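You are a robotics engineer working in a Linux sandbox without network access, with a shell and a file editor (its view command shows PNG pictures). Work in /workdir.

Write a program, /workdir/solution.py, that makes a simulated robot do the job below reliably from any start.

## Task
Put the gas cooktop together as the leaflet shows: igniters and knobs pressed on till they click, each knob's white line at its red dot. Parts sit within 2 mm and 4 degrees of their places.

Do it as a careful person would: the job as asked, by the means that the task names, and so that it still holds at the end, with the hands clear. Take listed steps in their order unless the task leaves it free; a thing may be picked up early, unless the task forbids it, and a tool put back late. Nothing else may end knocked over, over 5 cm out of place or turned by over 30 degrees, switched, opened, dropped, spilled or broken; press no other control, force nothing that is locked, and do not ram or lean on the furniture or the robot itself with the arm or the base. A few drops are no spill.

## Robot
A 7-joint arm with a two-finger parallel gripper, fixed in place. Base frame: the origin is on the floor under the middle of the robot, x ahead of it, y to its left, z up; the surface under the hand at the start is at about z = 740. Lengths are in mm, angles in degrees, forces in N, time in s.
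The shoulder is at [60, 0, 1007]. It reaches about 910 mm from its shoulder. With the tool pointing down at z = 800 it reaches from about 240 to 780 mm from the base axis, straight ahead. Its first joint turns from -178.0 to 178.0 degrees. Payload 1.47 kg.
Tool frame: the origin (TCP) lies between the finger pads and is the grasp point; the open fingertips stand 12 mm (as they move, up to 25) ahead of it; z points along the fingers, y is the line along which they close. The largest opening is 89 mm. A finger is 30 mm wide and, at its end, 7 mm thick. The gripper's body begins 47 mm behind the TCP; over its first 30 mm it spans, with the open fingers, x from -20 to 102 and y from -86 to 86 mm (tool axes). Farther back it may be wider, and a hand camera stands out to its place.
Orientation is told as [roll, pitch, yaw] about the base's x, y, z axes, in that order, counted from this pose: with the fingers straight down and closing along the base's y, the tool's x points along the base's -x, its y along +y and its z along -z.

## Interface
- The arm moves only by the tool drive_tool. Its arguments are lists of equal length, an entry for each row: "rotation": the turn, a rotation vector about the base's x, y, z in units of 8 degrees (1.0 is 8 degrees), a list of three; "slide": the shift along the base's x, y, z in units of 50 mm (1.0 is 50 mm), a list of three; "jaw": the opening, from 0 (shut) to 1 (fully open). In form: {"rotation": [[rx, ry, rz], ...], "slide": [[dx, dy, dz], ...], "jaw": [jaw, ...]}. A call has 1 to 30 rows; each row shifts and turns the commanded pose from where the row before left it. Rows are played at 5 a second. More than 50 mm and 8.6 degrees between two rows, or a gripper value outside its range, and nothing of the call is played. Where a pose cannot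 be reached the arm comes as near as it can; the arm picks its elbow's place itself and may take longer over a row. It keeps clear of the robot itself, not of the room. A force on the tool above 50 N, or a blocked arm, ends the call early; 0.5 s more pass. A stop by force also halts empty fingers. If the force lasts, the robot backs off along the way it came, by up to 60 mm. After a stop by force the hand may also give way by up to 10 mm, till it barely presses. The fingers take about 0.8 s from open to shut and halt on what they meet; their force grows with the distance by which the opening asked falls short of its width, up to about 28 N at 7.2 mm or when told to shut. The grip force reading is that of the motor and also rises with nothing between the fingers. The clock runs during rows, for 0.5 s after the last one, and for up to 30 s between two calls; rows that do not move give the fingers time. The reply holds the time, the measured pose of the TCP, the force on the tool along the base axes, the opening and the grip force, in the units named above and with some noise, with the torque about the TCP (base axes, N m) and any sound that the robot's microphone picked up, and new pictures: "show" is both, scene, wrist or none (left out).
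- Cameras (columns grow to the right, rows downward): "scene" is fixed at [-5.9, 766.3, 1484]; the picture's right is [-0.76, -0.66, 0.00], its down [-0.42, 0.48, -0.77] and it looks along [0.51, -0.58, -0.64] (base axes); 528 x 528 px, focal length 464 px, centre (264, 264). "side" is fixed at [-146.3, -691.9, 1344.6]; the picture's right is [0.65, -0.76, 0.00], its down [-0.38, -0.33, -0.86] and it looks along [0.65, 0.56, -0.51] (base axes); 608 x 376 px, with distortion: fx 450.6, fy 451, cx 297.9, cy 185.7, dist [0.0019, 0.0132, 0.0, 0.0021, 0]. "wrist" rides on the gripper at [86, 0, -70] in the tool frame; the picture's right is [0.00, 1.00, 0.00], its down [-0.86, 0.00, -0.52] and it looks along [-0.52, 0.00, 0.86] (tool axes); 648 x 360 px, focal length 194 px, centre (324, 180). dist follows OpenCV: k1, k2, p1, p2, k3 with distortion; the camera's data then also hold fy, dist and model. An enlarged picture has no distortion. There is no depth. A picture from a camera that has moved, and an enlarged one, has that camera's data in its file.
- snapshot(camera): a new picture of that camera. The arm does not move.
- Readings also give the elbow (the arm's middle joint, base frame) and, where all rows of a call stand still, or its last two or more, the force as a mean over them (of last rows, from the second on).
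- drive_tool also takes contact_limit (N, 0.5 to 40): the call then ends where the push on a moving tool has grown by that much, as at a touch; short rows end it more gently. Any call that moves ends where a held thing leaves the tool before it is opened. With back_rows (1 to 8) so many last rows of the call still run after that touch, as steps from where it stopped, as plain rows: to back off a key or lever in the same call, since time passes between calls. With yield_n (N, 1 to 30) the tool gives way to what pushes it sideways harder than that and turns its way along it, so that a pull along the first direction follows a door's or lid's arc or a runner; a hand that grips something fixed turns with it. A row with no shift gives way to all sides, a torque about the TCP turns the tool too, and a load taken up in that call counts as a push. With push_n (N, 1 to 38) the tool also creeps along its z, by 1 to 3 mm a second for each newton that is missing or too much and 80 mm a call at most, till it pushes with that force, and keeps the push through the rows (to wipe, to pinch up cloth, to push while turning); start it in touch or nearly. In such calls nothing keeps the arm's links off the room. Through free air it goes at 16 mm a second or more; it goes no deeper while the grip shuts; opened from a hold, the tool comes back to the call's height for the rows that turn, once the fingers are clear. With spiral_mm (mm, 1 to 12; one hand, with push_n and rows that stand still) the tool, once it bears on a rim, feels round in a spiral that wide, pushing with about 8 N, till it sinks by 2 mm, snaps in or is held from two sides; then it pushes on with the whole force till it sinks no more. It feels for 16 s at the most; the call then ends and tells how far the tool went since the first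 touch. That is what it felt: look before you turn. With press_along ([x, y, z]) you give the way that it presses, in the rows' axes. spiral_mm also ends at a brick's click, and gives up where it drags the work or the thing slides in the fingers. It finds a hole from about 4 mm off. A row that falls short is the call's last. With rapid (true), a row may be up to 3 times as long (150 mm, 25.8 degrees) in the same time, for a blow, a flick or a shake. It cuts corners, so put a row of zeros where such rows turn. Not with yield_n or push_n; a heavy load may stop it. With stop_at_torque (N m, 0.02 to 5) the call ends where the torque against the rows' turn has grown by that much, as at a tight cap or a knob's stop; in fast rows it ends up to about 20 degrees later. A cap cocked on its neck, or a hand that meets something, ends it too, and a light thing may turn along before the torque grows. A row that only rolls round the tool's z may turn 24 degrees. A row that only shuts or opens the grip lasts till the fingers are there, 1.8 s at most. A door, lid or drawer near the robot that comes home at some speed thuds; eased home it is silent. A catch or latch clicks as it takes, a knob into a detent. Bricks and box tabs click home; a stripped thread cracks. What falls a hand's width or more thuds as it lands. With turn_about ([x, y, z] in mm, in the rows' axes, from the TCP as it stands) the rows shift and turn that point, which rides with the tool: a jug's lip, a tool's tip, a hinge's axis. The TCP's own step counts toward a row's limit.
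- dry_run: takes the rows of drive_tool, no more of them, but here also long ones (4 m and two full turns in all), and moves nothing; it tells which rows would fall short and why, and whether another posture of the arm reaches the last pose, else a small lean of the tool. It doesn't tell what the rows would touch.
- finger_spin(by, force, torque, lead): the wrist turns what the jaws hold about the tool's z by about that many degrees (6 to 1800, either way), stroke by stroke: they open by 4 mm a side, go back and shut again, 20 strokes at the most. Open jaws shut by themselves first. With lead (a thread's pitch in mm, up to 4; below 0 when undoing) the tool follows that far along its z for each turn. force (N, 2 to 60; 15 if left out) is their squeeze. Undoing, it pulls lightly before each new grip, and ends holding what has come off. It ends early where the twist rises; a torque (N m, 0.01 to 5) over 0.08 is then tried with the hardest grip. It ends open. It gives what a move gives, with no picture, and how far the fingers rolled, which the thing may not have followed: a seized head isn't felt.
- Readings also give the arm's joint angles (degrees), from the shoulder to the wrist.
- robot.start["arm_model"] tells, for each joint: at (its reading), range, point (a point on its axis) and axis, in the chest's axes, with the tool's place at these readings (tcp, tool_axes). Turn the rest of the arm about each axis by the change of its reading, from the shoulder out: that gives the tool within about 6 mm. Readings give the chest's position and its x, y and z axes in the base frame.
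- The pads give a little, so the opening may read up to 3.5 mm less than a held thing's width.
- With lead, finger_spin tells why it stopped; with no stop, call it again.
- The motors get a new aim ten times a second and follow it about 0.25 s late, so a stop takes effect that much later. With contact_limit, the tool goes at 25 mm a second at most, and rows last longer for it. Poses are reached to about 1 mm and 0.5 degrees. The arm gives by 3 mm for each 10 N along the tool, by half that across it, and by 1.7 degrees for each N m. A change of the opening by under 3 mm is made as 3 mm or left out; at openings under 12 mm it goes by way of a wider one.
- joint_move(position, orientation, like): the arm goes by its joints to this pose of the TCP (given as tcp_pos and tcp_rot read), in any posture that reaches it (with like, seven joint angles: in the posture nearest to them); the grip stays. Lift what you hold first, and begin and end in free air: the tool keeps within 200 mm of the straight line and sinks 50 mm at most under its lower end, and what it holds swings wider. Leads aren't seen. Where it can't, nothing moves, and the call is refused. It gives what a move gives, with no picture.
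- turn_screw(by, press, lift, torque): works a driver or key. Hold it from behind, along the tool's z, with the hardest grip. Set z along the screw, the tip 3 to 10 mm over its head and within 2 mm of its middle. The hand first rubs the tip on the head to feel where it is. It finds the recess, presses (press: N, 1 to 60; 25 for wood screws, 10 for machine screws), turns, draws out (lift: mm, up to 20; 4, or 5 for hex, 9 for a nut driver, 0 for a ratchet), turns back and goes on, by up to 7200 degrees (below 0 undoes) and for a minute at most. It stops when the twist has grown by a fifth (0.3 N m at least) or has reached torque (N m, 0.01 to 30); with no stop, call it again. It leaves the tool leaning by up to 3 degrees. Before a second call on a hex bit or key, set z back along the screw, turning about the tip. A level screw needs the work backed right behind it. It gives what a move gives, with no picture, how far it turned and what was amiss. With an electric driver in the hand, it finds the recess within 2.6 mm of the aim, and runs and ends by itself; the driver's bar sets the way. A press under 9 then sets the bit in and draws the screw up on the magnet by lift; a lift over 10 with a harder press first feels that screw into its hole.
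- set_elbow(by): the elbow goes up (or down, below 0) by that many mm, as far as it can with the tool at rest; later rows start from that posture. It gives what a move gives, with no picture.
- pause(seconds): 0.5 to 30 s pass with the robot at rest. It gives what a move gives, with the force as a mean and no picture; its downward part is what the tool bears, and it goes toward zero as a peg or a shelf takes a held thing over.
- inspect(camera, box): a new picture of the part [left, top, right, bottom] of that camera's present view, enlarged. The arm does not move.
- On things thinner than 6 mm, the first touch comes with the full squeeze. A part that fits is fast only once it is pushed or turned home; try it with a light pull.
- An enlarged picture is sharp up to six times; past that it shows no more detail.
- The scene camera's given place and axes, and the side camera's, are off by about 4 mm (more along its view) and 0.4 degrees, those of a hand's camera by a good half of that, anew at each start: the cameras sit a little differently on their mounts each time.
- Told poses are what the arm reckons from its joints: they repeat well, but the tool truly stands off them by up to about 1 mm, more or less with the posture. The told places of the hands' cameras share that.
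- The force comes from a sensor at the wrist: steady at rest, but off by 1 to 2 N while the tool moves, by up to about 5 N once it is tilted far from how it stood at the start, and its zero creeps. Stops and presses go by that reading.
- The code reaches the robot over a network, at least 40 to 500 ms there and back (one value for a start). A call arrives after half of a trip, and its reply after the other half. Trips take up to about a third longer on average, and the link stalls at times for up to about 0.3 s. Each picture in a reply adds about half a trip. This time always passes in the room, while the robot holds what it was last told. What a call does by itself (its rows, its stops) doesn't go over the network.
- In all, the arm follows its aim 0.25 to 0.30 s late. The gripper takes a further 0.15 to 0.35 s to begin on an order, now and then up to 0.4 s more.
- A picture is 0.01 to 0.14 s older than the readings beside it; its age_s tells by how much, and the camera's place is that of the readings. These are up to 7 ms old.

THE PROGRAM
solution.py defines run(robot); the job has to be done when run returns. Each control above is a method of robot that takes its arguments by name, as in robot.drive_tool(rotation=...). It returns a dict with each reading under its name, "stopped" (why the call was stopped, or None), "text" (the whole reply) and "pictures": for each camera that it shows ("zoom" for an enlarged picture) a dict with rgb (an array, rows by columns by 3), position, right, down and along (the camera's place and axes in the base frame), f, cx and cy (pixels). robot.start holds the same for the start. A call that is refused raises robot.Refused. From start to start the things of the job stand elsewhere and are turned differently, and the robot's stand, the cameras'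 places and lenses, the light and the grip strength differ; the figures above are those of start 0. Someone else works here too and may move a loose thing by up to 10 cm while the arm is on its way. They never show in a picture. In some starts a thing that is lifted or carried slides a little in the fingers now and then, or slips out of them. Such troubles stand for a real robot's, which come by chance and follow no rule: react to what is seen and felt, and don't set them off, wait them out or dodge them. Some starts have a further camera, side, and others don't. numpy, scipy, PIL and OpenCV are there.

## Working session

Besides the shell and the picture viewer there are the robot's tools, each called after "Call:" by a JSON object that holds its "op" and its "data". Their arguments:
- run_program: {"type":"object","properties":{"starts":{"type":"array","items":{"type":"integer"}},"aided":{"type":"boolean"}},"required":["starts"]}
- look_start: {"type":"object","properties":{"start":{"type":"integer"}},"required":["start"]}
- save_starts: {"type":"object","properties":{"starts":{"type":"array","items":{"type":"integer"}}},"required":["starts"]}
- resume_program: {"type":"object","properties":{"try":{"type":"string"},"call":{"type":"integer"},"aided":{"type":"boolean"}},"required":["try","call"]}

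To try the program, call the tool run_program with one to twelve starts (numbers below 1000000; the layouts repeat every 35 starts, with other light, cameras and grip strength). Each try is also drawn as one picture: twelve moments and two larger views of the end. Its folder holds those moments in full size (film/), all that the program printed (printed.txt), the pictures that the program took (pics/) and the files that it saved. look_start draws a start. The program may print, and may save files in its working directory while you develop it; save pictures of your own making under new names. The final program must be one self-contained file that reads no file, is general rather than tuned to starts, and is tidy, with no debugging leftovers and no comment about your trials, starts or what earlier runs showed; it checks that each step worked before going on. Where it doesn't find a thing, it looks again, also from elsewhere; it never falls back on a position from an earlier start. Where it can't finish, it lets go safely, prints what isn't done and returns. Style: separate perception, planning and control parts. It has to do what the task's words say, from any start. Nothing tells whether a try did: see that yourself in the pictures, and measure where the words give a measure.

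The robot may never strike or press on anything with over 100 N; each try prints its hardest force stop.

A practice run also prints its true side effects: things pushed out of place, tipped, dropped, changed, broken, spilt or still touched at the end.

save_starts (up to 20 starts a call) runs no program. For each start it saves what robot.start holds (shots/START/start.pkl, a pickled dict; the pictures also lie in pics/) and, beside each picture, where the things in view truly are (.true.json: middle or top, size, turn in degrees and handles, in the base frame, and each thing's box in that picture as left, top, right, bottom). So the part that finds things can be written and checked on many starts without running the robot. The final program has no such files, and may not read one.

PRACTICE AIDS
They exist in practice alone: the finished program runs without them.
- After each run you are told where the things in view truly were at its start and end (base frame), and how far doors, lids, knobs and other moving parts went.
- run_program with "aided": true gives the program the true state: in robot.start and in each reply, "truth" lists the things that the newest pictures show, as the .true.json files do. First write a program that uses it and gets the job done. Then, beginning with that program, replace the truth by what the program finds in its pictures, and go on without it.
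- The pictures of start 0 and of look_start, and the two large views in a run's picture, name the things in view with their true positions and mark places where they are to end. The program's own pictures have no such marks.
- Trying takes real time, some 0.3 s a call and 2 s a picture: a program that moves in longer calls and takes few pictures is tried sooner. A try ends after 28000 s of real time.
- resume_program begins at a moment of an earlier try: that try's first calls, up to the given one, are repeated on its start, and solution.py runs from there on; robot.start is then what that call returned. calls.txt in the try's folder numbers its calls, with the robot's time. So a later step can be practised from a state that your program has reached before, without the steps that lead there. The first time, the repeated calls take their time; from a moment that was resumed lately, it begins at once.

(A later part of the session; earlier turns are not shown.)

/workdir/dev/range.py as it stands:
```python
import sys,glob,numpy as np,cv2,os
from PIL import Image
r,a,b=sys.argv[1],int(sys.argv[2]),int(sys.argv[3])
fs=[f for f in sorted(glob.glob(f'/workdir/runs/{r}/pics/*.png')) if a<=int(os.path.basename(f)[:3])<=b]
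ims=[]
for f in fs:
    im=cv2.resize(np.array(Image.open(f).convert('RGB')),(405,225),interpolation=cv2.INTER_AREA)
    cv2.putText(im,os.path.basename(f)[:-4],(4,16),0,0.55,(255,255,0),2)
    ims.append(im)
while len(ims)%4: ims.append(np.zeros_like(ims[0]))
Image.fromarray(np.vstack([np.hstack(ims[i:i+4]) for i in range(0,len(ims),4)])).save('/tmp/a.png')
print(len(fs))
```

Call:
{"op": "run_program", "data": {"starts": [142,143,144,145,146,147,148,149,150,151,152,153]}}

```text
start 142: the program ran to its end; ended at 943 s after 546 calls; force stops 0; side effects: none; picture: runs/069_start142/film.png
truly, at the start (base frame, mm): large burner base middle [528.0, 404.0, 749.0], turned -90.0 degrees; large burner crown middle [487.0, 577.0, 749.0], turned 134.0 degrees; large burner cap middle [408.0, 430.0, 747.0], turned 31.0 degrees; pan support middle [738.0, 421.0, 766.0], turned -14.0 degrees; knob seal middle [426.0, 47.0, 744.0], turned 10.0 degrees; knob collar middle [413.0, -124.0, 745.0], turned -63.0 degrees; small burner base middle [535.0, -289.0, 749.0], turned -62.0 degrees; small burner crown middle [437.0, -412.0, 749.0], turned 91.0 degrees; small burner cap middle [411.0, -335.0, 747.0], turned -4.0 degrees; pan support middle [740.0, -353.0, 766.0], turned 38.0 degrees; knob seal middle [380.0, -5.0, 744.0], turned -76.0 degrees; knob collar middle [428.0, -256.0, 745.0], turned -102.0 degrees; igniter middle [404.0, 185.0, 744.0], turned -95.0 degrees; burner knob middle [431.0, 320.0, 753.0], turned -45.0 degrees; igniter middle [453.0, 51.0, 744.0], turned 180.0 degrees; burner knob middle [423.0, 246.0, 753.0], turned -41.0 degrees
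truly, at the end (base frame, mm): large burner base middle [620.0, 193.0, 788.0], turned -90.0 degrees; large burner crown middle [620.0, 192.0, 799.0], turned 104.0 degrees; large burner cap middle [621.0, 192.0, 809.0], turned 1.0 degrees; pan support middle [621.0, 193.0, 805.0], turned 0.0 degrees; knob seal middle [561.0, -153.0, 783.0], turned 71.0 degrees; knob collar middle [681.0, -153.0, 784.0], turned -53.0 degrees; small burner base middle [620.0, 2.0, 788.0], turned -90.0 degrees; small burner crown middle [620.0, 2.0, 799.0], turned 141.0 degrees; small burner cap middle [620.0, 2.0, 809.0], turned 35.0 degrees; pan support middle [620.0, 2.0, 805.0], turned 90.0 degrees; knob seal middle [681.0, -153.0, 783.0], turned -101.0 degrees; knob collar middle [561.0, -153.0, 784.0], turned -92.0 degrees; igniter middle [654.0, 2.0, 795.0], turned -77.0 degrees; burner knob middle [560.0, -153.0, 802.0], turned -90.0 degrees; igniter middle [660.0, 192.0, 795.0], turned 109.0 degrees; burner knob middle [680.0, -153.0, 802.0], turned -90.0 degrees
knob seal: the fingers did not get hold of it
The cooktop is put together.

start 143: the program ran to its end; ended at 1113 s after 559 calls; force stops 0; side effects: none; picture: runs/069_start143/film.png
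truly, at the start (base frame, mm): large burner base middle [548.0, 380.0, 749.0], turned -95.0 degrees; large burner crown middle [426.0, 477.0, 749.0], turned -81.0 degrees; large burner cap middle [436.0, 373.0, 747.0], turned 153.0 degrees; pan support middle [763.0, 413.0, 766.0], turned 59.0 degrees; knob seal middle [415.0, -3.0, 744.0], turned -42.0 degrees; knob collar middle [428.0, -147.0, 745.0], turned -105.0 degrees; small burner base middle [555.0, -398.0, 749.0], turned 107.0 degrees; small burner crown middle [563.0, -512.0, 749.0], turned 135.0 degrees; small burner cap middle [422.0, -360.0, 747.0], turned -99.0 degrees; pan support middle [786.0, -398.0, 766.0], turned 9.0 degrees; knob seal middle [400.0, -68.0, 744.0], turned 106.0 degrees; knob collar middle [384.0, -275.0, 745.0], turned -157.0 degrees; igniter middle [372.0, 127.0, 744.0], turned 31.0 degrees; burner knob middle [404.0, 257.0, 753.0], turned 27.0 degrees; igniter middle [388.0, 83.0, 744.0], turned -43.0 degrees; burner knob middle [419.0, 179.0, 753.0], turned 174.0 degrees
truly, at the end (base frame, mm): large burner base middle [621.0, 142.0, 788.0], turned -89.0 degrees; large burner crown middle [621.0, 141.0, 799.0], turned -121.0 degrees; large burner cap middle [620.0, 141.0, 809.0], turned 123.0 degrees; pan support middle [621.0, 142.0, 805.0], turned 90.0 degrees; knob seal middle [560.0, -204.0, 783.0], turned -146.0 degrees; knob collar middle [681.0, -204.0, 784.0], turned -106.0 degrees; small burner base middle [621.0, -49.0, 788.0], turned -90.0 degrees; small burner crown middle [621.0, -48.0, 799.0], turned -175.0 degrees; small burner cap middle [620.0, -48.0, 809.0], turned -59.0 degrees; pan support middle [620.0, -49.0, 805.0], turned 0.0 degrees; knob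 seal middle [680.0, -203.0, 783.0], turned 104.0 degrees; knob collar middle [561.0, -204.0, 784.0], turned -137.0 degrees; igniter middle [660.0, 142.0, 795.0], turned -39.0 degrees; burner knob middle [680.0, -203.0, 802.0], turned -90.0 degrees; igniter middle [654.0, -48.0, 795.0], turned 98.0 degrees; burner knob middle [560.0, -203.0, 802.0], turned -90.0 degrees
knob seal: it no longer shows where it lay
pan support: it has slid too far in the fingers
The cooktop is put together.

start 144: the program ran to its end; ended at 948 s after 532 calls; force stops 0; side effects: none; picture: runs/069_start144/film.png
truly, at the start (base frame, mm): large burner base middle [75.0, 602.0, 749.0], turned -57.0 degrees; large burner crown middle [-101.0, 642.0, 749.0], turned 93.0 degrees; large burner cap middle [-28.0, 542.0, 747.0], turned 66.0 degrees; pan support middle [177.0, 798.0, 766.0], turned 82.0 degrees; knob seal middle [290.0, 210.0, 744.0], turned -45.0 degrees; knob collar middle [349.0, 179.0, 745.0], turned -75.0 degrees; small burner base middle [483.0, 82.0, 749.0], turned -121.0 degrees; small burner crown middle [529.0, -50.0, 749.0], turned 156.0 degrees; small burner cap middle [592.0, 148.0, 747.0], turned 143.0 degrees; pan support middle [780.0, 329.0, 766.0], turned 50.0 degrees; knob seal middle [245.0, 316.0, 744.0], turned -46.0 degrees; knob collar middle [601.0, -9.0, 745.0], turned 161.0 degrees; igniter middle [125.0, 351.0, 744.0], turned 102.0 degrees; burner knob middle [43.0, 475.0, 753.0], turned -58.0 degrees; igniter middle [234.0, 276.0, 744.0], turned -64.0 degrees; burner knob middle [70.0, 409.0, 753.0], turned 95.0 degrees
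truly, at the end (base frame, mm): large burner base middle [267.0, 539.0, 788.0], turned -46.0 degrees; large burner crown middle [267.0, 538.0, 799.0], turned 53.0 degrees; large burner cap middle [268.0, 539.0, 809.0], turned 36.0 degrees; pan support middle [267.0, 540.0, 805.0], turned 45.0 degrees; knob seal middle [469.0, 253.0, 783.0], turned -55.0 degrees; knob collar middle [552.0, 338.0, 784.0], turned -76.0 degrees; small burner base middle [402.0, 405.0, 788.0], turned -45.0 degrees; small burner crown middle [402.0, 405.0, 799.0], turned -154.0 degrees; small burner cap middle [401.0, 405.0, 809.0], turned 172.0 degrees; pan support middle [402.0, 405.0, 805.0], turned 135.0 degrees; knob seal middle [553.0, 338.0, 783.0], turned -55.0 degrees; knob collar middle [470.0, 253.0, 784.0], turned -158.0 degrees; burner knob middle [554.0, 337.0, 802.0], turned -45.0 degrees; burner knob middle [469.0, 253.0, 802.0], turned -45.0 degrees; gas cooktop middle [373.0, 433.0, 770.0], turned -45.0 degrees; cooktop leaflet middle [576.0, 613.0, 873.0], turned -44.0 degrees
The cooktop is put together.

start 145: the program ran to its end; ended at 1035 s after 587 calls; force stops 0; side effects: none; picture: runs/069_start145/film.png
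truly, at the start (base frame, mm): large burner base middle [55.0, 617.0, 749.0], turned -3.0 degrees; large burner crown middle [-52.0, 700.0, 749.0], turned -106.0 degrees; large burner cap middle [-88.0, 579.0, 747.0], turned 13.0 degrees; pan support middle [174.0, 776.0, 766.0], turned 64.0 degrees; knob seal middle [451.0, 87.0, 744.0], turned -116.0 degrees; knob collar middle [527.0, 34.0, 745.0], turned 128.0 degrees; small burner base middle [570.0, 153.0, 749.0], turned -37.0 degrees; small burner crown middle [624.0, -30.0, 749.0], turned -84.0 degrees; small burner cap middle [650.0, 77.0, 747.0], turned -128.0 degrees; pan support middle [761.0, 251.0, 766.0], turned 52.0 degrees; knob seal middle [284.0, 199.0, 744.0], turned -178.0 degrees; knob collar middle [372.0, 160.0, 745.0], turned 159.0 degrees; igniter middle [220.0, 265.0, 744.0], turned 116.0 degrees; burner knob middle [5.0, 508.0, 753.0], turned -75.0 degrees; igniter middle [200.0, 323.0, 765.0], turned -45.0 degrees; burner knob middle [108.0, 432.0, 753.0], turned -165.0 degrees
truly, at the end (base frame, mm): large burner base middle [267.0, 539.0, 788.0], turned -47.0 degrees; large burner crown middle [266.0, 538.0, 799.0], turned -137.0 degrees; large burner cap middle [266.0, 539.0, 809.0], turned -27.0 degrees; pan support middle [268.0, 539.0, 805.0], turned 45.0 degrees; knob seal middle [554.0, 337.0, 783.0], turned -100.0 degrees; knob collar middle [469.0, 253.0, 784.0], turned 158.0 degrees; small burner base middle [403.0, 405.0, 788.0], turned -45.0 degrees; small burner crown middle [402.0, 405.0, 799.0], turned -34.0 degrees; small burner cap middle [402.0, 405.0, 809.0], turned -88.0 degrees; pan support middle [402.0, 405.0, 805.0], turned 45.0 degrees; knob seal middle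 [469.0, 253.0, 783.0], turned 170.0 degrees; knob collar middle [555.0, 338.0, 784.0], turned 169.0 degrees; igniter middle [296.0, 567.0, 795.0], turned 101.0 degrees; burner knob middle [554.0, 337.0, 802.0], turned -45.0 degrees; igniter middle [426.0, 429.0, 795.0], turned -63.0 degrees; burner knob middle [469.0, 253.0, 802.0], turned -45.0 degrees
pan support: it has slid too far in the fingers
The cooktop is put together.

start 146: the program ran to its end; ended at 919 s after 533 calls; force stops 0; side effects: none; picture: runs/069_start146/film.png
truly, at the start (base frame, mm): large burner base middle [482.0, 397.0, 749.0], turned -90.0 degrees; large burner crown middle [468.0, 513.0, 749.0], turned 55.0 degrees; large burner cap middle [373.0, 421.0, 747.0], turned -77.0 degrees; pan support middle [741.0, 439.0, 766.0], turned 162.0 degrees; knob seal middle [350.0, 10.0, 744.0], turned -11.0 degrees; knob collar middle [380.0, -278.0, 745.0], turned -166.0 degrees; small burner base middle [526.0, -394.0, 749.0], turned -54.0 degrees; small burner crown middle [372.0, -441.0, 749.0], turned 79.0 degrees; small burner cap middle [305.0, -80.0, 747.0], turned 114.0 degrees; pan support middle [799.0, -358.0, 766.0], turned -109.0 degrees; knob seal middle [370.0, -55.0, 744.0], turned -82.0 degrees; knob collar middle [381.0, -188.0, 745.0], turned -97.0 degrees; igniter middle [337.0, 60.0, 744.0], turned -177.0 degrees; burner knob middle [387.0, 260.0, 753.0], turned 82.0 degrees; igniter middle [337.0, 115.0, 744.0], turned 2.0 degrees; burner knob middle [351.0, 181.0, 753.0], turned -7.0 degrees
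truly, at the end (base frame, mm): large burner base middle [571.0, 192.0, 788.0], turned -91.0 degrees; large burner crown middle [571.0, 192.0, 799.0], turned 25.0 degrees; large burner cap middle [571.0, 192.0, 809.0], turned -106.0 degrees; pan support middle [570.0, 192.0, 805.0], turned 180.0 degrees; knob seal middle [511.0, -153.0, 783.0], turned -26.0 degrees; knob collar middle [511.0, -153.0, 784.0], turned -146.0 degrees; small burner base middle [571.0, 2.0, 788.0], turned -90.0 degrees; small burner crown middle [571.0, 2.0, 799.0], turned 129.0 degrees; small burner cap middle [571.0, 2.0, 809.0], turned 134.0 degrees; pan support middle [571.0, 1.0, 805.0], turned 0.0 degrees; knob seal middle [630.0, -153.0, 783.0], turned -94.0 degrees; knob collar middle [630.0, -153.0, 784.0], turned -87.0 degrees; igniter middle [604.0, 2.0, 795.0], turned 26.0 degrees; burner knob middle [630.0, -153.0, 802.0], turned -90.0 degrees; igniter middle [610.0, 192.0, 795.0], turned 48.0 degrees; burner knob middle [510.0, -153.0, 802.0], turned -90.0 degrees
pan support: it slipped out of the fingers
The cooktop is put together.

start 147: the program ran to its end; ended at 1031 s after 585 calls; force stops 1, the hardest at 50 N; side effects: none; picture: runs/069_start147/film.png
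truly, at the start (base frame, mm): large burner base middle [170.0, 583.0, 749.0], turned -75.0 degrees; large burner crown middle [-49.0, 547.0, 749.0], turned -20.0 degrees; large burner cap middle [76.0, 479.0, 747.0], turned -127.0 degrees; pan support middle [283.0, 773.0, 766.0], turned -4.0 degrees; knob seal middle [509.0, 3.0, 744.0], turned 55.0 degrees; knob collar middle [412.0, 90.0, 745.0], turned -33.0 degrees; small burner base middle [703.0, 98.0, 749.0], turned -38.0 degrees; small burner crown middle [748.0, -23.0, 749.0], turned 88.0 degrees; small burner cap middle [615.0, 10.0, 747.0], turned -58.0 degrees; pan support middle [823.0, 210.0, 766.0], turned 43.0 degrees; knob seal middle [320.0, 204.0, 744.0], turned 48.0 degrees; knob collar middle [629.0, -112.0, 745.0], turned -129.0 degrees; igniter middle [270.0, 166.0, 744.0], turned -90.0 degrees; burner knob middle [125.0, 388.0, 753.0], turned -152.0 degrees; igniter middle [296.0, 269.0, 744.0], turned -70.0 degrees; burner knob middle [214.0, 326.0, 753.0], turned 94.0 degrees
truly, at the end (base frame, mm): large burner base middle [347.0, 478.0, 788.0], turned -46.0 degrees; large burner crown middle [346.0, 477.0, 799.0], turned -70.0 degrees; large burner cap middle [346.0, 476.0, 809.0], turned -157.0 degrees; pan support middle [482.0, 343.0, 805.0], turned -135.0 degrees; knob seal middle [548.0, 191.0, 783.0], turned 70.0 degrees; knob collar middle [548.0, 191.0, 784.0], turned -23.0 degrees; small burner base middle [481.0, 344.0, 788.0], turned -45.0 degrees; small burner crown middle [481.0, 343.0, 799.0], turned 128.0 degrees; small burner cap middle [481.0, 343.0, 809.0], turned -28.0 degrees; pan support middle [347.0, 478.0, 805.0], turned 135.0 degrees; knob seal middle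 [633.0, 276.0, 783.0], turned 55.0 degrees; knob collar middle [633.0, 276.0, 784.0], turned -70.0 degrees; igniter middle [375.0, 505.0, 795.0], turned 104.0 degrees; burner knob middle [633.0, 276.0, 802.0], turned -45.0 degrees; burner knob middle [548.0, 191.0, 802.0], turned -45.0 degrees; gas cooktop middle [453.0, 371.0, 770.0], turned -45.0 degrees
igniter: it no longer shows where it lay
igniter: there was no room to grip it
igniter: the fingers did not get hold of it
The cooktop is put together.

start 148: the program ran to its end; ended at 1568 s after 884 calls; force stops 0; side effects: none; picture: runs/069_start148/film.png
truly, at the start (base frame, mm): large burner base middle [115.0, 550.0, 749.0], turned -92.0 degrees; large burner crown middle [53.0, 669.0, 749.0], turned -117.0 degrees; large burner cap middle [-7.0, 493.0, 747.0], turned -148.0 degrees; pan support middle [319.0, 807.0, 766.0], turned 174.0 degrees; knob seal middle [312.0, 170.0, 744.0], turned -158.0 degrees; knob collar middle [417.0, 108.0, 745.0], turned -43.0 degrees; small burner base middle [603.0, 44.0, 749.0], turned -42.0 degrees; small burner crown middle [764.0, 17.0, 749.0], turned 154.0 degrees; small burner cap middle [612.0, -116.0, 747.0], turned -135.0 degrees; pan support middle [864.0, 216.0, 766.0], turned 7.0 degrees; knob seal middle [340.0, 207.0, 744.0], turned -144.0 degrees; knob collar middle [551.0, -40.0, 745.0], turned -110.0 degrees; igniter middle [242.0, 192.0, 744.0], turned -48.0 degrees; burner knob middle [67.0, 432.0, 753.0], turned -154.0 degrees; igniter middle [271.0, 252.0, 765.0], turned -45.0 degrees; burner knob middle [213.0, 327.0, 753.0], turned -17.0 degrees
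truly, at the end (base frame, mm): large burner base middle [337.0, 469.0, 788.0], turned -45.0 degrees; large burner crown middle [337.0, 469.0, 799.0], turned -156.0 degrees; large burner cap middle [337.0, 470.0, 809.0], turned 173.0 degrees; pan support middle [319.0, 807.0, 766.0], turned 174.0 degrees; knob seal middle [539.0, 182.0, 783.0], turned -155.0 degrees; knob collar middle [725.0, 187.0, 745.0], turned -14.0 degrees; small burner base middle [473.0, 334.0, 788.0], turned -44.0 degrees; small burner crown middle [473.0, 335.0, 799.0], turned -166.0 degrees; small burner cap middle [473.0, 335.0, 809.0], turned -86.0 degrees; pan support middle [864.0, 216.0, 766.0], turned 7.0 degrees; knob seal middle [624.0, 267.0, 783.0], turned -155.0 degrees; knob collar middle [726.0, 188.0, 754.0], turned -21.0 degrees; igniter middle [366.0, 496.0, 795.0], turned 104.0 degrees; burner knob middle [67.0, 432.0, 753.0], turned -154.0 degrees; igniter middle [496.0, 358.0, 795.0], turned -65.0 degrees; burner knob middle [213.0, 327.0, 753.0], turned -17.0 degrees
small burner base: it no longer shows where it lay
large burner crown: it no longer shows where it lay
large burner cap: it no longer shows where it lay
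knob seal: it no longer shows where it lay
knob seal: the fingers did not get hold of it
knob seal: it no longer shows where it lay
knob collar: it has slid too far in the fingers
knob collar: it has slid too far in the fingers
knob collar: it no longer shows where it lay
knob collar: it has slid too far in the fingers
knob collar: it has slid too far in the fingers
knob collar: it has slid too far in the fingers
knob collar: it has slid too far in the fingers
knob collar: it has slid too far in the fingers
knob collar: it has slid too far in the fingers
knob collar: it has slid too far in the fingers
Stopped: the knob collar could not be fitted. Not fitted: knob collar, knob collar, burner knob, burner knob, pan support, pan support.

start 149: the program ran to its end; ended at 1109 s after 544 calls; force stops 0; side effects: none; picture: runs/069_start149/film.png
truly, at the start (base frame, mm): large burner base middle [462.0, 343.0, 749.0], turned 68.0 degrees; large burner crown middle [472.0, 481.0, 749.0], turned 86.0 degrees; large burner cap middle [374.0, 465.0, 747.0], turned 170.0 degrees; pan support middle [753.0, 377.0, 766.0], turned 178.0 degrees; knob seal middle [386.0, -2.0, 744.0], turned 95.0 degrees; knob collar middle [344.0, -131.0, 745.0], turned 9.0 degrees; small burner base middle [487.0, -341.0, 749.0], turned -98.0 degrees; small burner crown middle [512.0, -471.0, 749.0], turned -1.0 degrees; small burner cap middle [366.0, -356.0, 747.0], turned 179.0 degrees; pan support middle [693.0, -392.0, 766.0], turned -37.0 degrees; knob seal middle [344.0, -51.0, 744.0], turned 74.0 degrees; knob collar middle [408.0, -441.0, 745.0], turned 8.0 degrees; igniter middle [338.0, 83.0, 744.0], turned 0.0 degrees; burner knob middle [371.0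, 204.0, 753.0], turned 45.0 degrees; igniter middle [337.0, 1.0, 744.0], turned 170.0 degrees; burner knob middle [346.0, 132.0, 753.0], turned -94.0 degrees
truly, at the end (base frame, mm): large burner base middle [571.0, 142.0, 788.0], turned -90.0 degrees; large burner crown middle [571.0, 142.0, 799.0], turned 55.0 degrees; large burner cap middle [571.0, 142.0, 809.0], turned 130.0 degrees; pan support middle [570.0, -49.0, 805.0], turned 90.0 degrees; knob seal middle [511.0, -203.0, 783.0], turned 135.0 degrees; knob collar middle [631.0, -203.0, 784.0], turned 9.0 degrees; small burner base middle [571.0, -49.0, 788.0], turned -90.0 degrees; small burner crown middle [571.0, -49.0, 799.0], turned 39.0 degrees; small burner cap middle [570.0, -49.0, 809.0], turned -141.0 degrees; pan support middle [571.0, 142.0, 805.0], turned 0.0 degrees; knob seal middle [630.0, -203.0, 783.0], turned 70.0 degrees; knob collar middle [510.0, -204.0, 784.0], turned 39.0 degrees; igniter middle [604.0, -48.0, 795.0], turned -93.0 degrees; burner knob middle [630.0, -203.0, 802.0], turned -90.0 degrees; igniter middle [610.0, 142.0, 795.0], turned 89.0 degrees; burner knob middle [510.0, -203.0, 802.0], turned -90.0 degrees
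large burner base: it no longer shows where it lay
The cooktop is put together.

start 150: the program ran to its end; ended at 845 s after 502 calls; force stops 0; side effects: none; picture: runs/069_start150/film.png
truly, at the start (base frame, mm): large burner base middle [576.0, 411.0, 749.0], turned -104.0 degrees; large burner crown middle [437.0, 397.0, 749.0], turned -5.0 degrees; large burner cap middle [422.0, 494.0, 747.0], turned -134.0 degrees; pan support middle [753.0, 415.0, 766.0], turned 9.0 degrees; knob seal middle [402.0, -266.0, 744.0], turned 41.0 degrees; knob collar middle [374.0, -128.0, 745.0], turned -63.0 degrees; small burner base middle [587.0, -287.0, 749.0], turned -67.0 degrees; small burner crown middle [573.0, -408.0, 749.0], turned 101.0 degrees; small burner cap middle [389.0, -360.0, 747.0], turned 34.0 degrees; pan support middle [769.0, -369.0, 766.0], turned -97.0 degrees; knob seal middle [360.0, 43.0, 744.0], turned 89.0 degrees; knob collar middle [334.0, -216.0, 745.0], turned 75.0 degrees; igniter middle [370.0, 132.0, 765.0], turned -90.0 degrees; burner knob middle [378.0, 288.0, 753.0], turned 166.0 degrees; igniter middle [370.0, 87.0, 765.0], turned -90.0 degrees; burner knob middle [348.0, 195.0, 753.0], turned -166.0 degrees
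truly, at the end (base frame, mm): large burner base middle [571.0, 192.0, 788.0], turned -89.0 degrees; large burner crown middle [570.0, 192.0, 799.0], turned -34.0 degrees; large burner cap middle [570.0, 192.0, 809.0], turned -164.0 degrees; pan support middle [571.0, 191.0, 805.0], turned 90.0 degrees; knob seal middle [510.0, -153.0, 783.0], turned 68.0 degrees; knob collar middle [509.0, -152.0, 784.0], turned -63.0 degrees; small burner base middle [571.0, 1.0, 788.0], turned -90.0 degrees; small burner crown middle [571.0, 1.0, 799.0], turned 141.0 degrees; small burner cap middle [571.0, 1.0, 809.0], turned 84.0 degrees; pan support middle [571.0, 2.0, 805.0], turned 0.0 degrees; knob seal middle [630.0, -153.0, 783.0], turned -1.0 degrees; knob collar middle [630.0, -153.0, 784.0], turned 95.0 degrees; igniter middle [610.0, 192.0, 795.0], turned -89.0 degrees; burner knob middle [630.0, -153.0, 802.0], turned -90.0 degrees; igniter middle [604.0, 2.0, 795.0], turned -108.0 degrees; burner knob middle [510.0, -153.0, 802.0], turned -90.0 degrees
large burner base: it no longer shows where it lay
The cooktop is put together.

start 151: the program ran to its end; ended at 1061 s after 567 calls; force stops 0; side effects: none; picture: runs/069_start151/film.png
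truly, at the start (base frame, mm): large burner base middle [419.0, 399.0, 749.0], turned -93.0 degrees; large burner crown middle [456.0, 512.0, 749.0], turned -136.0 degrees; large burner cap middle [352.0, 512.0, 747.0], turned -136.0 degrees; pan support middle [668.0, 417.0, 766.0], turned 166.0 degrees; knob seal middle [357.0, -4.0, 744.0], turned 34.0 degrees; knob collar middle [373.0, -117.0, 745.0], turned -177.0 degrees; small burner base middle [512.0, -331.0, 749.0], turned -87.0 degrees; small burner crown middle [540.0, -466.0, 749.0], turned -8.0 degrees; small burner cap middle [347.0, -353.0, 747.0], turned -159.0 degrees; pan support middle [830.0, -324.0, 766.0], turned -172.0 degrees; knob seal middle [325.0, 89.0, 744.0], turned 101.0 degrees; knob collar middle [367.0, -238.0, 745.0], turned 52.0 degrees; igniter middle [400.0, 128.0, 744.0], turned 110.0 degrees; burner knob middle [362.0, 294.0, 753.0], turned -53.0 degrees; igniter middle [377.0, 46.0, 744.0], turned 62.0 degrees; burner knob middle [351.0, 225.0, 753.0], turned -143.0 degrees
truly, at the end (base frame, mm): large burner base middle [570.0, 192.0, 788.0], turned -90.0 degrees; large burner crown middle [570.0, 192.0, 799.0], turned -166.0 degrees; large burner cap middle [569.0, 193.0, 809.0], turned -175.0 degrees; pan support middle [570.0, 192.0, 805.0], turned 90.0 degrees; knob seal middle [510.0, -153.0, 783.0], turned 17.0 degrees; knob collar middle [510.0, -153.0, 784.0], turned -177.0 degrees; small burner base middle [571.0, 2.0, 788.0], turned -90.0 degrees; small burner crown middle [571.0, 2.0, 799.0], turned 31.0 degrees; small burner cap middle [571.0, 2.0, 809.0], turned -109.0 degrees; pan support middle [571.0, 2.0, 805.0], turned 90.0 degrees; knob seal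 middle [630.0, -153.0, 783.0], turned 75.0 degrees; knob collar middle [629.0, -152.0, 784.0], turned 81.0 degrees; burner knob middle [630.0, -153.0, 802.0], turned -90.0 degrees; burner knob middle [510.0, -153.0, 802.0], turned -90.0 degrees; gas cooktop middle [570.0, 42.0, 770.0], turned -90.0 degrees; cooktop leaflet middle [840.0, 19.0, 873.0], turned -90.0 degrees
pan support: it has slid too far in the fingers
The cooktop is put together.

start 152: the program ran to its end; ended at 1104 s after 564 calls; force stops 0; side effects: none; picture: runs/069_start152/film.png
truly, at the start (base frame, mm): large burner base middle [165.0, 557.0, 749.0], turned -40.0 degrees; large burner crown middle [-51.0, 537.0, 749.0], turned 10.0 degrees; large burner cap middle [63.0, 638.0, 747.0], turned -108.0 degrees; pan support middle [279.0, 732.0, 766.0], turned -65.0 degrees; knob seal middle [266.0, 217.0, 744.0], turned -2.0 degrees; knob collar middle [395.0, 114.0, 745.0], turned -108.0 degrees; small burner base middle [618.0, 88.0, 749.0], turned -48.0 degrees; small burner crown middle [704.0, -87.0, 749.0], turned -18.0 degrees; small burner cap middle [592.0, -82.0, 747.0], turned 177.0 degrees; pan support middle [817.0, 134.0, 766.0], turned 162.0 degrees; knob seal middle [183.0, 374.0, 744.0], turned 131.0 degrees; knob collar middle [501.0, 23.0, 745.0], turned 65.0 degrees; igniter middle [303.0, 273.0, 744.0], turned 122.0 degrees; burner knob middle [73.0, 471.0, 753.0], turned -124.0 degrees; igniter middle [329.0, 228.0, 744.0], turned -79.0 degrees; burner knob middle [131.0, 346.0, 753.0], turned -171.0 degrees
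truly, at the end (base frame, mm): large burner base middle [338.0, 469.0, 788.0], turned -45.0 degrees; large burner crown middle [338.0, 468.0, 799.0], turned -39.0 degrees; large burner cap middle [338.0, 468.0, 809.0], turned -137.0 degrees; pan support middle [473.0, 334.0, 805.0], turned 135.0 degrees; knob seal middle [625.0, 267.0, 783.0], turned -55.0 degrees; knob collar middle [540.0, 182.0, 784.0], turned -97.0 degrees; small burner base middle [473.0, 335.0, 788.0], turned -45.0 degrees; small burner crown middle [473.0, 335.0, 799.0], turned 22.0 degrees; small burner cap middle [473.0, 334.0, 809.0], turned -143.0 degrees; pan support middle [338.0, 469.0, 805.0], turned -135.0 degrees; knob seal middle [540.0, 182.0, 783.0], turned 70.0 degrees; knob collar middle [625.0, 267.0, 784.0], turned 85.0 degrees; igniter middle [366.0, 496.0, 795.0], turned 147.0 degrees; burner knob middle [540.0, 182.0, 802.0], turned -45.0 degrees; igniter middle [496.0, 358.0, 795.0], turned 2.0 degrees; burner knob middle [624.0, 267.0, 802.0], turned -45.0 degrees
large burner base: the fingers did not get hold of it
pan support: it slipped out of the fingers
The cooktop is put together.

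start 153: the program ran to its end; ended at 959 s after 549 calls; force stops 0; side effects: none; picture: runs/069_start153/film.png
truly, at the start (base frame, mm): large burner base middle [573.0, 391.0, 749.0], turned -117.0 degrees; large burner crown middle [405.0, 447.0, 749.0], turned 41.0 degrees; large burner cap middle [434.0, 337.0, 747.0], turned -90.0 degrees; pan support middle [765.0, 380.0, 766.0], turned 9.0 degrees; knob seal middle [391.0, -71.0, 744.0], turned -114.0 degrees; knob collar middle [421.0, -182.0, 745.0], turned 18.0 degrees; small burner base middle [535.0, -338.0, 749.0], turned -67.0 degrees; small burner crown middle [416.0, -492.0, 749.0], turned -5.0 degrees; small burner cap middle [426.0, -374.0, 747.0], turned 26.0 degrees; pan support middle [715.0, -388.0, 766.0], turned -23.0 degrees; knob seal middle [435.0, -15.0, 744.0], turned -84.0 degrees; knob collar middle [416.0, -282.0, 745.0], turned 174.0 degrees; igniter middle [420.0, 116.0, 744.0], turned 176.0 degrees; burner knob middle [429.0, 263.0, 753.0], turned 51.0 degrees; igniter middle [378.0, -9.0, 744.0], turned 53.0 degrees; burner knob middle [405.0, 165.0, 753.0], turned 115.0 degrees
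truly, at the end (base frame, mm): large burner base middle [620.0, 142.0, 788.0], turned -90.0 degrees; large burner crown middle [620.0, 142.0, 799.0], turned -3.0 degrees; large burner cap middle [620.0, 142.0, 809.0], turned -120.0 degrees; pan support middle [621.0, 142.0, 805.0], turned 90.0 degrees; knob seal middle [560.0, -203.0, 783.0], turned -123.0 degrees; knob collar middle [560.0, -202.0, 784.0], turned 28.0 degrees; small burner base middle [621.0, -49.0, 788.0], turned -90.0 degrees; small burner crown middle [620.0, -48.0, 799.0], turned 45.0 degrees; small burner cap middle [620.0, -48.0, 809.0], turned 76.0 degrees; pan support middle [621.0, -48.0, 805.0], turned 0.0 degrees; knob seal middle [680.0, -203.0, 783.0], turned -17.0 degrees; knob collar middle [680.0, -203.0, 784.0], turned -167.0 degrees; burner knob middle [680.0, -203.0, 802.0], turned -90.0 degrees; igniter middle [660.0, 142.0, 795.0], turned -93.0 degrees; burner knob middle [560.0, -203.0, 802.0], turned -90.0 degrees; gas cooktop middle [620.0, -8.0, 770.0], turned -90.0 degrees
igniter: it does not lie as it was laid
large burner crown: the fingers did not get hold of it
The cooktop is put together.
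```

```bash
cd /workdir && cmp solution.py dev/final_v2.py; ls runs/069_start148/pics/*.png | xargs -n1 basename | sed 's/.png//' | tr '\n' ' '; echo; cat src/70_looking.py
```

```text
000_scene 000_side 000_wrist 003_zoom 007_zoom 010_zoom 023_wrist 026_wrist 030_wrist 033_wrist 041_zoom 045_zoom 048_zoom 052_zoom 056_zoom 059_zoom 063_zoom 073_zoom 080_zoom 095_wrist 096_zoom 100_zoom 111_zoom 112_wrist 131_zoom 132_wrist 158_zoom 163_zoom 172_zoom 173_wrist 196_zoom 199_zoom 210_zoom 215_zoom 216_wrist 234_zoom 239_zoom 242_zoom 246_zoom 250_zoom 256_zoom 259_zoom 262_zoom 271_zoom 272_wrist 281_zoom 286_zoom 289_zoom 294_zoom 297_zoom 300_zoom 309_zoom 313_zoom 314_wrist 326_zoom 332_zoom 335_zoom 345_zoom 349_zoom 350_wrist 356_zoom 362_zoom 365_zoom 370_zoom 373_zoom 376_zoom 387_zoom 391_zoom 392_wrist 402_zoom 407_zoom 412_zoom 423_zoom 427_zoom 428_wrist 434_zoom 437_zoom 441_zoom 447_zoom 453_zoom 456_zoom 472_zoom 478_zoom 481_zoom 490_zoom 496_zoom 506_zoom 507_wrist 521_zoom 525_zoom 528_zoom 531_zoom 534_zoom 537_zoom 540_zoom 544_zoom 550_zoom 554_zoom 559_zoom 563_zoom 568_zoom 576_zoom 583_zoom 588_zoom 592_zoom 598_zoom 601_zoom 609_zoom 613_zoom 614_wrist 632_zoom 635_zoom 639_zoom 647_zoom 650_zoom 658_zoom 661_zoom 664_zoom 667_zoom 670_zoom 673_zoom 676_zoom 680_zoom 684_zoom 692_zoom 695_zoom 702_zoom 705_zoom 708_zoom 711_zoom 714_zoom 717_zoom 722_zoom 725_zoom 728_zoom 731_zoom 734_zoom 743_zoom 746_zoom 753_zoom 756_zoom 760_zoom 764_zoom 773_zoom 776_zoom 783_zoom 786_zoom 789_zoom 793_zoom 802_zoom 805_zoom 812_zoom 815_zoom 818_zoom 821_zoom 824_zoom 828_zoom 836_zoom 840_zoom 847_zoom 850_zoom 853_zoom 856_zoom 859_zoom 862_zoom 871_zoom 874_zoom 881_zoom 885_zoom 888_zoom 892_zoom 901_zoom 904_zoom 911_zoom 914_zoom 917_zoom 920_zoom 923_zoom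 927_zoom 936_zoom 944_zoom 
# ----------------------------------------------------------------------------
# Control: looking around
# ----------------------------------------------------------------------------

def locate_cooktop(arm):
    """Look around from high up until the cooktop shows; gives its frame."""
    kinematics, height = arm.kinematics, BENCH_HEIGHT_GUESS + COOKTOP_HEIGHT
    ahead, views = kinematics.azimuth(arm.tool[:3, 3]), []
    for turns in ((-35, 0, 35), (70, 105), (-70, -105)):
        for side in ahead + np.array(turns):
            point = kinematics.shoulder * [1, 1, 0] + 500 * towards(side) + height * UP
            target = arm.eye_pose(point - 60 * towards(side) + 480 * UP, point, side)
            if abs(wrap(side)) < 160 and arm.go_by_joints(target):
                views.append(arm.look(point, 2))
        for rise in (0, -20, 20, -40, 40):
            frame, score = find_cooktop(views[-3:], height + rise)
            if score > 0.7:
                return fit(views[-3:], FITTINGS, frame, (0, 1, 2, 5), (3, 2, 1.5))
    raise Setback("the cooktop is not to be seen")


def measure_cooktop(arm, cooktop):
    """Feel how high the plate is, then find the camera's mount and the cooktop's frame together."""
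    spot, yaw = apply(cooktop, FREE_SPOTS[1]), yaw_of(cooktop)
    above = pose(spot + 110 * UP, hand_down(yaw))
    arm.set_jaw(14)
    if not arm.go_by_joints(shifted(above, 50 * UP)):
        raise Setback("the cooktop is out of reach")
    arm.glide(shifted(above, (fingertip(14) - 95) * UP), 25)
    if not arm.touch(shifted(arm.aim, -35 * UP)):
        raise Setback("the plate is not where it was seen")
    arm.rest()
    cooktop = shifted(cooktop, (arm.tool[2, 3] - fingertip(arm.opening) - cooktop[2, 3]) * UP)
    arm.glide(above, 25)
    views = []
    for roll in (-105, -35, 35, 105):
        rolled = pose(above[:3, 3], hand_down(yaw + roll))
        if not arm.go_by_joints(rolled):
            arm.glide(rolled)
        views.append(arm.look())
    arm.mount, cooktop = calibrate(views, cooktop, arm.mount)
    #DBG say('CAL',arm.mount[:3,3],cooktop[:3,3],yaw_of(cooktop))
    arm.glide(shifted(arm.aim, 80 * UP), 25)
    return cooktop


class Scout:
    """Moves the hand among the things and looks at them, to keep the world up to date."""

    def __init__(self, arm, world):
        self.arm, self.world, self.kinematics = arm, world, arm.kinematics
        self.load = None
        self.leads = {kind: [] for kind in KINDS}
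        self.doubts = set()

    def first_doubt(self, topic):
        """A poor picture sets the work on a part back once; after that, touch has to tell."""
        first = topic not in self.doubts
        self.doubts.add(topic)
        return first

    @property
    def skin(self):
        """The points that ride with the tool."""
        arm = self.arm
        skins = [hand_shape(round(opening)).skin[::3] for opening in (arm.opening, max(arm.jaw, arm.opening))]
        return np.concatenate(skins + ([apply(self.load.frame, self.load.kind.shape.skin)] if self.load else []))

    def travel(self, target):
        arm, room = self.arm, Room(self.kinematics, self.world, 14 + self.load.kind.swing if self.load else 25)
        *legs, descent = plan_route(room, arm.aim, target, self.skin, 24 if self.load else 42)
        for leg in legs:
            arm.follow(leg)
            arm.straighten()
        arm.follow(descent)

    def survey(self, aside=0.0):
        """Look over the whole bench; `aside` shifts the camera, for a fresh angle."""
        arm, yaw = self.arm, yaw_of(self.world.cooktop)
        bench = upright(self.kinematics.shoulder * [1, 1, 0] + self.world.bench * UP, yaw)
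        left = [(720, 420, 520), (540, 450, 470), (370, 400, 380)]
        tiles = left + [(370, 0, 370)] + [(x, -y, eye) for x, y, eye in left[::-1]]
        self.travel(pose(apply(bench, (400, 100, 380)), hand_down(yaw)))
        views = []
        for x, y, eye in tiles:
            point = apply(bench, (x, y, 0))
            target = arm.eye_pose(apply(bench, (eye, 0.9 * y + aside, 500)), point, yaw)
            if not arm.go_by_joints(target):
                self.travel(target)
            views.append(arm.look(point, 3))
        self.world.update(views)
        #DBG say('SURVEY',len(self.world.loose),[(t.kind.name,round(t.match,2)) for t in self.world.loose if t.match<0.75])

    def view_from_above(self, point, height, zoom, slant=np.zeros(3)):
        """Look down at a point; `slant` is how far aside the camera stands for each mm of its height."""
        arm, outward = self.arm, self.kinematics.azimuth(point)
        arm.jaw = arm.jaw if self.load else WIDEST_OPENING
        room, skin, best = Room(self.kinematics, self.world, 40), self.skin, (np.inf, None)
        options = [(abs(roll) / 60 + back / 40 + 8 * (1 - scale), roll, back, scale) for roll in (0, -45, 45, -90, 90)
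                   for back in (0, 50, 100, 150, 200) for scale in (1, 0.75)]
        for cost, roll, back, scale in sorted(options):
            if cost < best[0]:
                eye = point + scale * height * (UP + slant) - back * towards(outward)
                target = arm.eye_pose(eye, point, outward + roll)
                target = shifted(target, max(0, room.lift(target, skin)) * UP)
                cost += min(self.kinematics.strain(target), 100) + room.trouble(target, skin)
                best = min(best, (cost, target), key=lambda option: option[0])
        self.travel(best[1])
        return arm.look(point, zoom)

    def slant_past_plate(self, point, radius):
        """The slant from which the plate's edge hides nothing within a radius of a point on the bench."""
        if self.world.floor_under(point) > self.world.bench:
            return np.zeros(3)
        return np.clip((radius - self.world.beyond_plate(point)) / 28, 0, 0.7) * self.world.away_from_plate(point)

    def search(self, kind, likely, point, height, slant):
        """Look at a point from either side of a slant. Gives a stray part, or None, and the two views."""
        aside = 0.22 * towards(90 + (heading(slant) if slant.any() else self.kinematics.azimuth(point)))
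        height += 70 * (kind is SUPPORT)
        views = [self.view_from_above(point, height, 1.7, slant + side * aside) for side in (1, -1)]
        self.refit(views)
        thing = self.world.find_stray(views, kind, point, likely)
        #DBG say('  lead',kind.name,np.round(apply(inverse(self.world.cooktop),point)),height,thing and (np.round(apply(inverse(self.world.cooktop),thing.middle),1),round(lean_of(thing.frame)),round(thing.match,2)))
        return thing, views

    def zoom_on(self, thing):
        distance = np.linalg.norm(thing.middle - apply(self.arm.tool, self.arm.mount[:3, 3]))
        return self.arm.look(thing.middle, max(1.01, 0.85 * distance / (thing.kind.shape.radius + 15)))

    def lose(self, thing):
        """Note that a part is somewhere near where it was thought to be."""
        for things in (self.world.loose, self.world.fitted):
            if thing in things:
                things.remove(thing)
        fall = max(0, thing.middle[2] - self.world.floor_under(thing.middle) - 50)
        self.leads[thing.kind.part].append(shifted(thing.frame, -fall * UP))

    def clearly_seen(self, view, thing):
        whole = share_seen(view, *thing.body, [(PLATE, self.world.cooktop)])
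        return whole > (0.9 if self.world.beyond_plate(thing.middle) > thing.kind.shape.radius else 0.7)

    def follow_lead(self, kind, frame):
        """Search around a frame for a part that was moved, dropped or misplaced; gives it, or None."""
        world, point = self.world, apply(frame, kind.shape.middle)
        on_bench = np.r_[point[:2], world.bench]
        point = np.r_[point[:2], world.floor_under(point)]
        searches = [(point, 250, np.zeros(3)), (point, 380, np.zeros(3))]
        if abs(world.beyond_plate(point)) < 110:
            edge = on_bench - world.beyond_plate(point) * world.away_from_plate(point)
            searches.insert(1, (edge, 230, self.slant_past_plate(edge, OVERHANG)))
        for point, height, slant in searches:
            thing, views = self.search(kind, frame, point, height, slant)
            if thing and not (height < 300 and all(self.clearly_seen(view, thing) for view in views)):
                slant = self.slant_past_plate(thing.middle, kind.shape.radius)
                thing, _ = self.search(kind, thing.frame, thing.middle, 230, slant)
            if thing:
                world.loose = [old for old in world.loose if old.kind.part is not kind or not thing.overlaps(old)]
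                world.loose.append(thing)
                return thing
        return None

    def revisit(self, thing):
        """A fresh, near sighting of a loose part, which may no longer be where it was seen."""
        world, kind = self.world, thing.kind
        if world.floor_under(thing.middle) == world.bench and (thing.lies or lean_of(thing.frame) < 1):
            slant = self.slant_past_plate(thing.middle, kind.shape.radius)
            view = self.view_from_above(thing.middle, *((330, 1.8) if kind is SUPPORT else (250, 2)), slant)
            before = list(world.loose)
            world.update([view])
            seen = [other for other in world.loose if other.kind is kind and other not in before
                    and flat_distance(other.middle, thing.middle) < 20 and self.clearly_seen(view, other)]
            if seen:
                return max(seen, key=lambda other: other.match)
            world.loose = [other for other in world.loose if other.kind is not kind or other in before
                           or any(flat_distance(other.middle, old.middle) < 20 for old in before if old is not thing)]
        self.lose(thing)
        return self.follow_lead(kind.part, self.leads[kind.part].pop())

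    def find(self, kind):
        """A loose part of a kind, freshly seen from close by. The search widens till one shows."""
        for aside, spots in ((0, []), (100, SEARCH_SPOTS), (-100, [])):
            if aside:
                self.survey(aside)
            while self.leads[kind]:
                if thing := self.follow_lead(kind, self.leads[kind].pop()):
                    return thing
            for _ in range(kind.count + 2):
                known = [thing for thing in self.world.loose if thing.kind.part is kind]
                if known and (thing := self.revisit(max(known, key=lambda thing: thing.match))):
                    return thing
            for spot in spots:
                if thing := self.follow_lead(kind, self.world.cooktop @ pose(spot)):
                    return thing
        raise Hopeless(f"no {kind.name} is to be seen")

    def refit(self, views):
        """Correct the cooktop's frame by near pictures. Tells whether they show it."""
        world = self.world
        frame, match, shown = refit_cooktop(views, world.cooktop, [thing.body for thing in world.fitted])
        #DBG say('  cooktop',round(match,2),shown,np.round(change_between(world.cooktop,frame)[[0,1,2,5]],1))
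        if match > 0.5 and shown > 150 * len(views):
            world.move_cooktop(frame)
            return True
        return False

    def sight_cooktop(self):
        """Make sure of the cooktop from where the hand is, or else seek it from higher up."""
        arm, world = self.arm, self.world

        def unloaded(view):
            if self.load:
                view.mask(self.load.kind.shape, view.tool @ self.load.frame)
            return view

        if self.refit([unloaded(arm.look())]):
            return True
        views = [unloaded(self.view_from_above(apply(world.cooktop, at), 280, 1.5)) for at in BURNERS.values()]
        frame, score = find_cooktop(views, world.cooktop[2, 3])
        #DBG say('  refind',score,change_between(world.cooktop,frame))
        if score > 0.5 and abs(wrap(yaw_of(frame) - yaw_of(world.cooktop))) < 45:
            world.move_cooktop(frame)
        self.refit(views)
        return False

    def sight_load(self):
        """Correct the held part's pose in the hand by a picture. Tells whether it was about as thought."""
        arm, kind = self.arm, self.load.kind
        held = Thing(kind, arm.tool @ self.load.frame)
        view = self.zoom_on(held)
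        view.masked[:] = 0
        seen = fit_held(view, kind, held.frame, arm.opening)
        if seen.match < 0.4:
            if self.first_doubt("held"):
                raise Setback("it does not show in the fingers")
            return True
        self.load.frame = inverse(arm.tool) @ seen.frame
        moves = apply(seen.frame, kind.shape.skin) - apply(held.frame, kind.shape.skin)
        return np.linalg.norm(moves, axis=1).max() < 4.5

    def sight_fitted(self, thing, view):
        """A fitted part as a picture shows it, if that is in its place; or else None. A knob may be turned."""
        seen = fit_resting([view], thing.kind, thing.frame, self.world.screens(thing), turn_known=True)
        #DBG say('  check',round(seen.match,2),np.round(change_between(thing.frame,seen.frame)[[0,1,5]],1))
        return seen if seen.match > 0.55 and (thing.kind is KNOB or is_at(seen, thing.frame)) else None
```

```bash
cd /workdir && python dev/range.py 069_start148 520 706
```

```text
40
```

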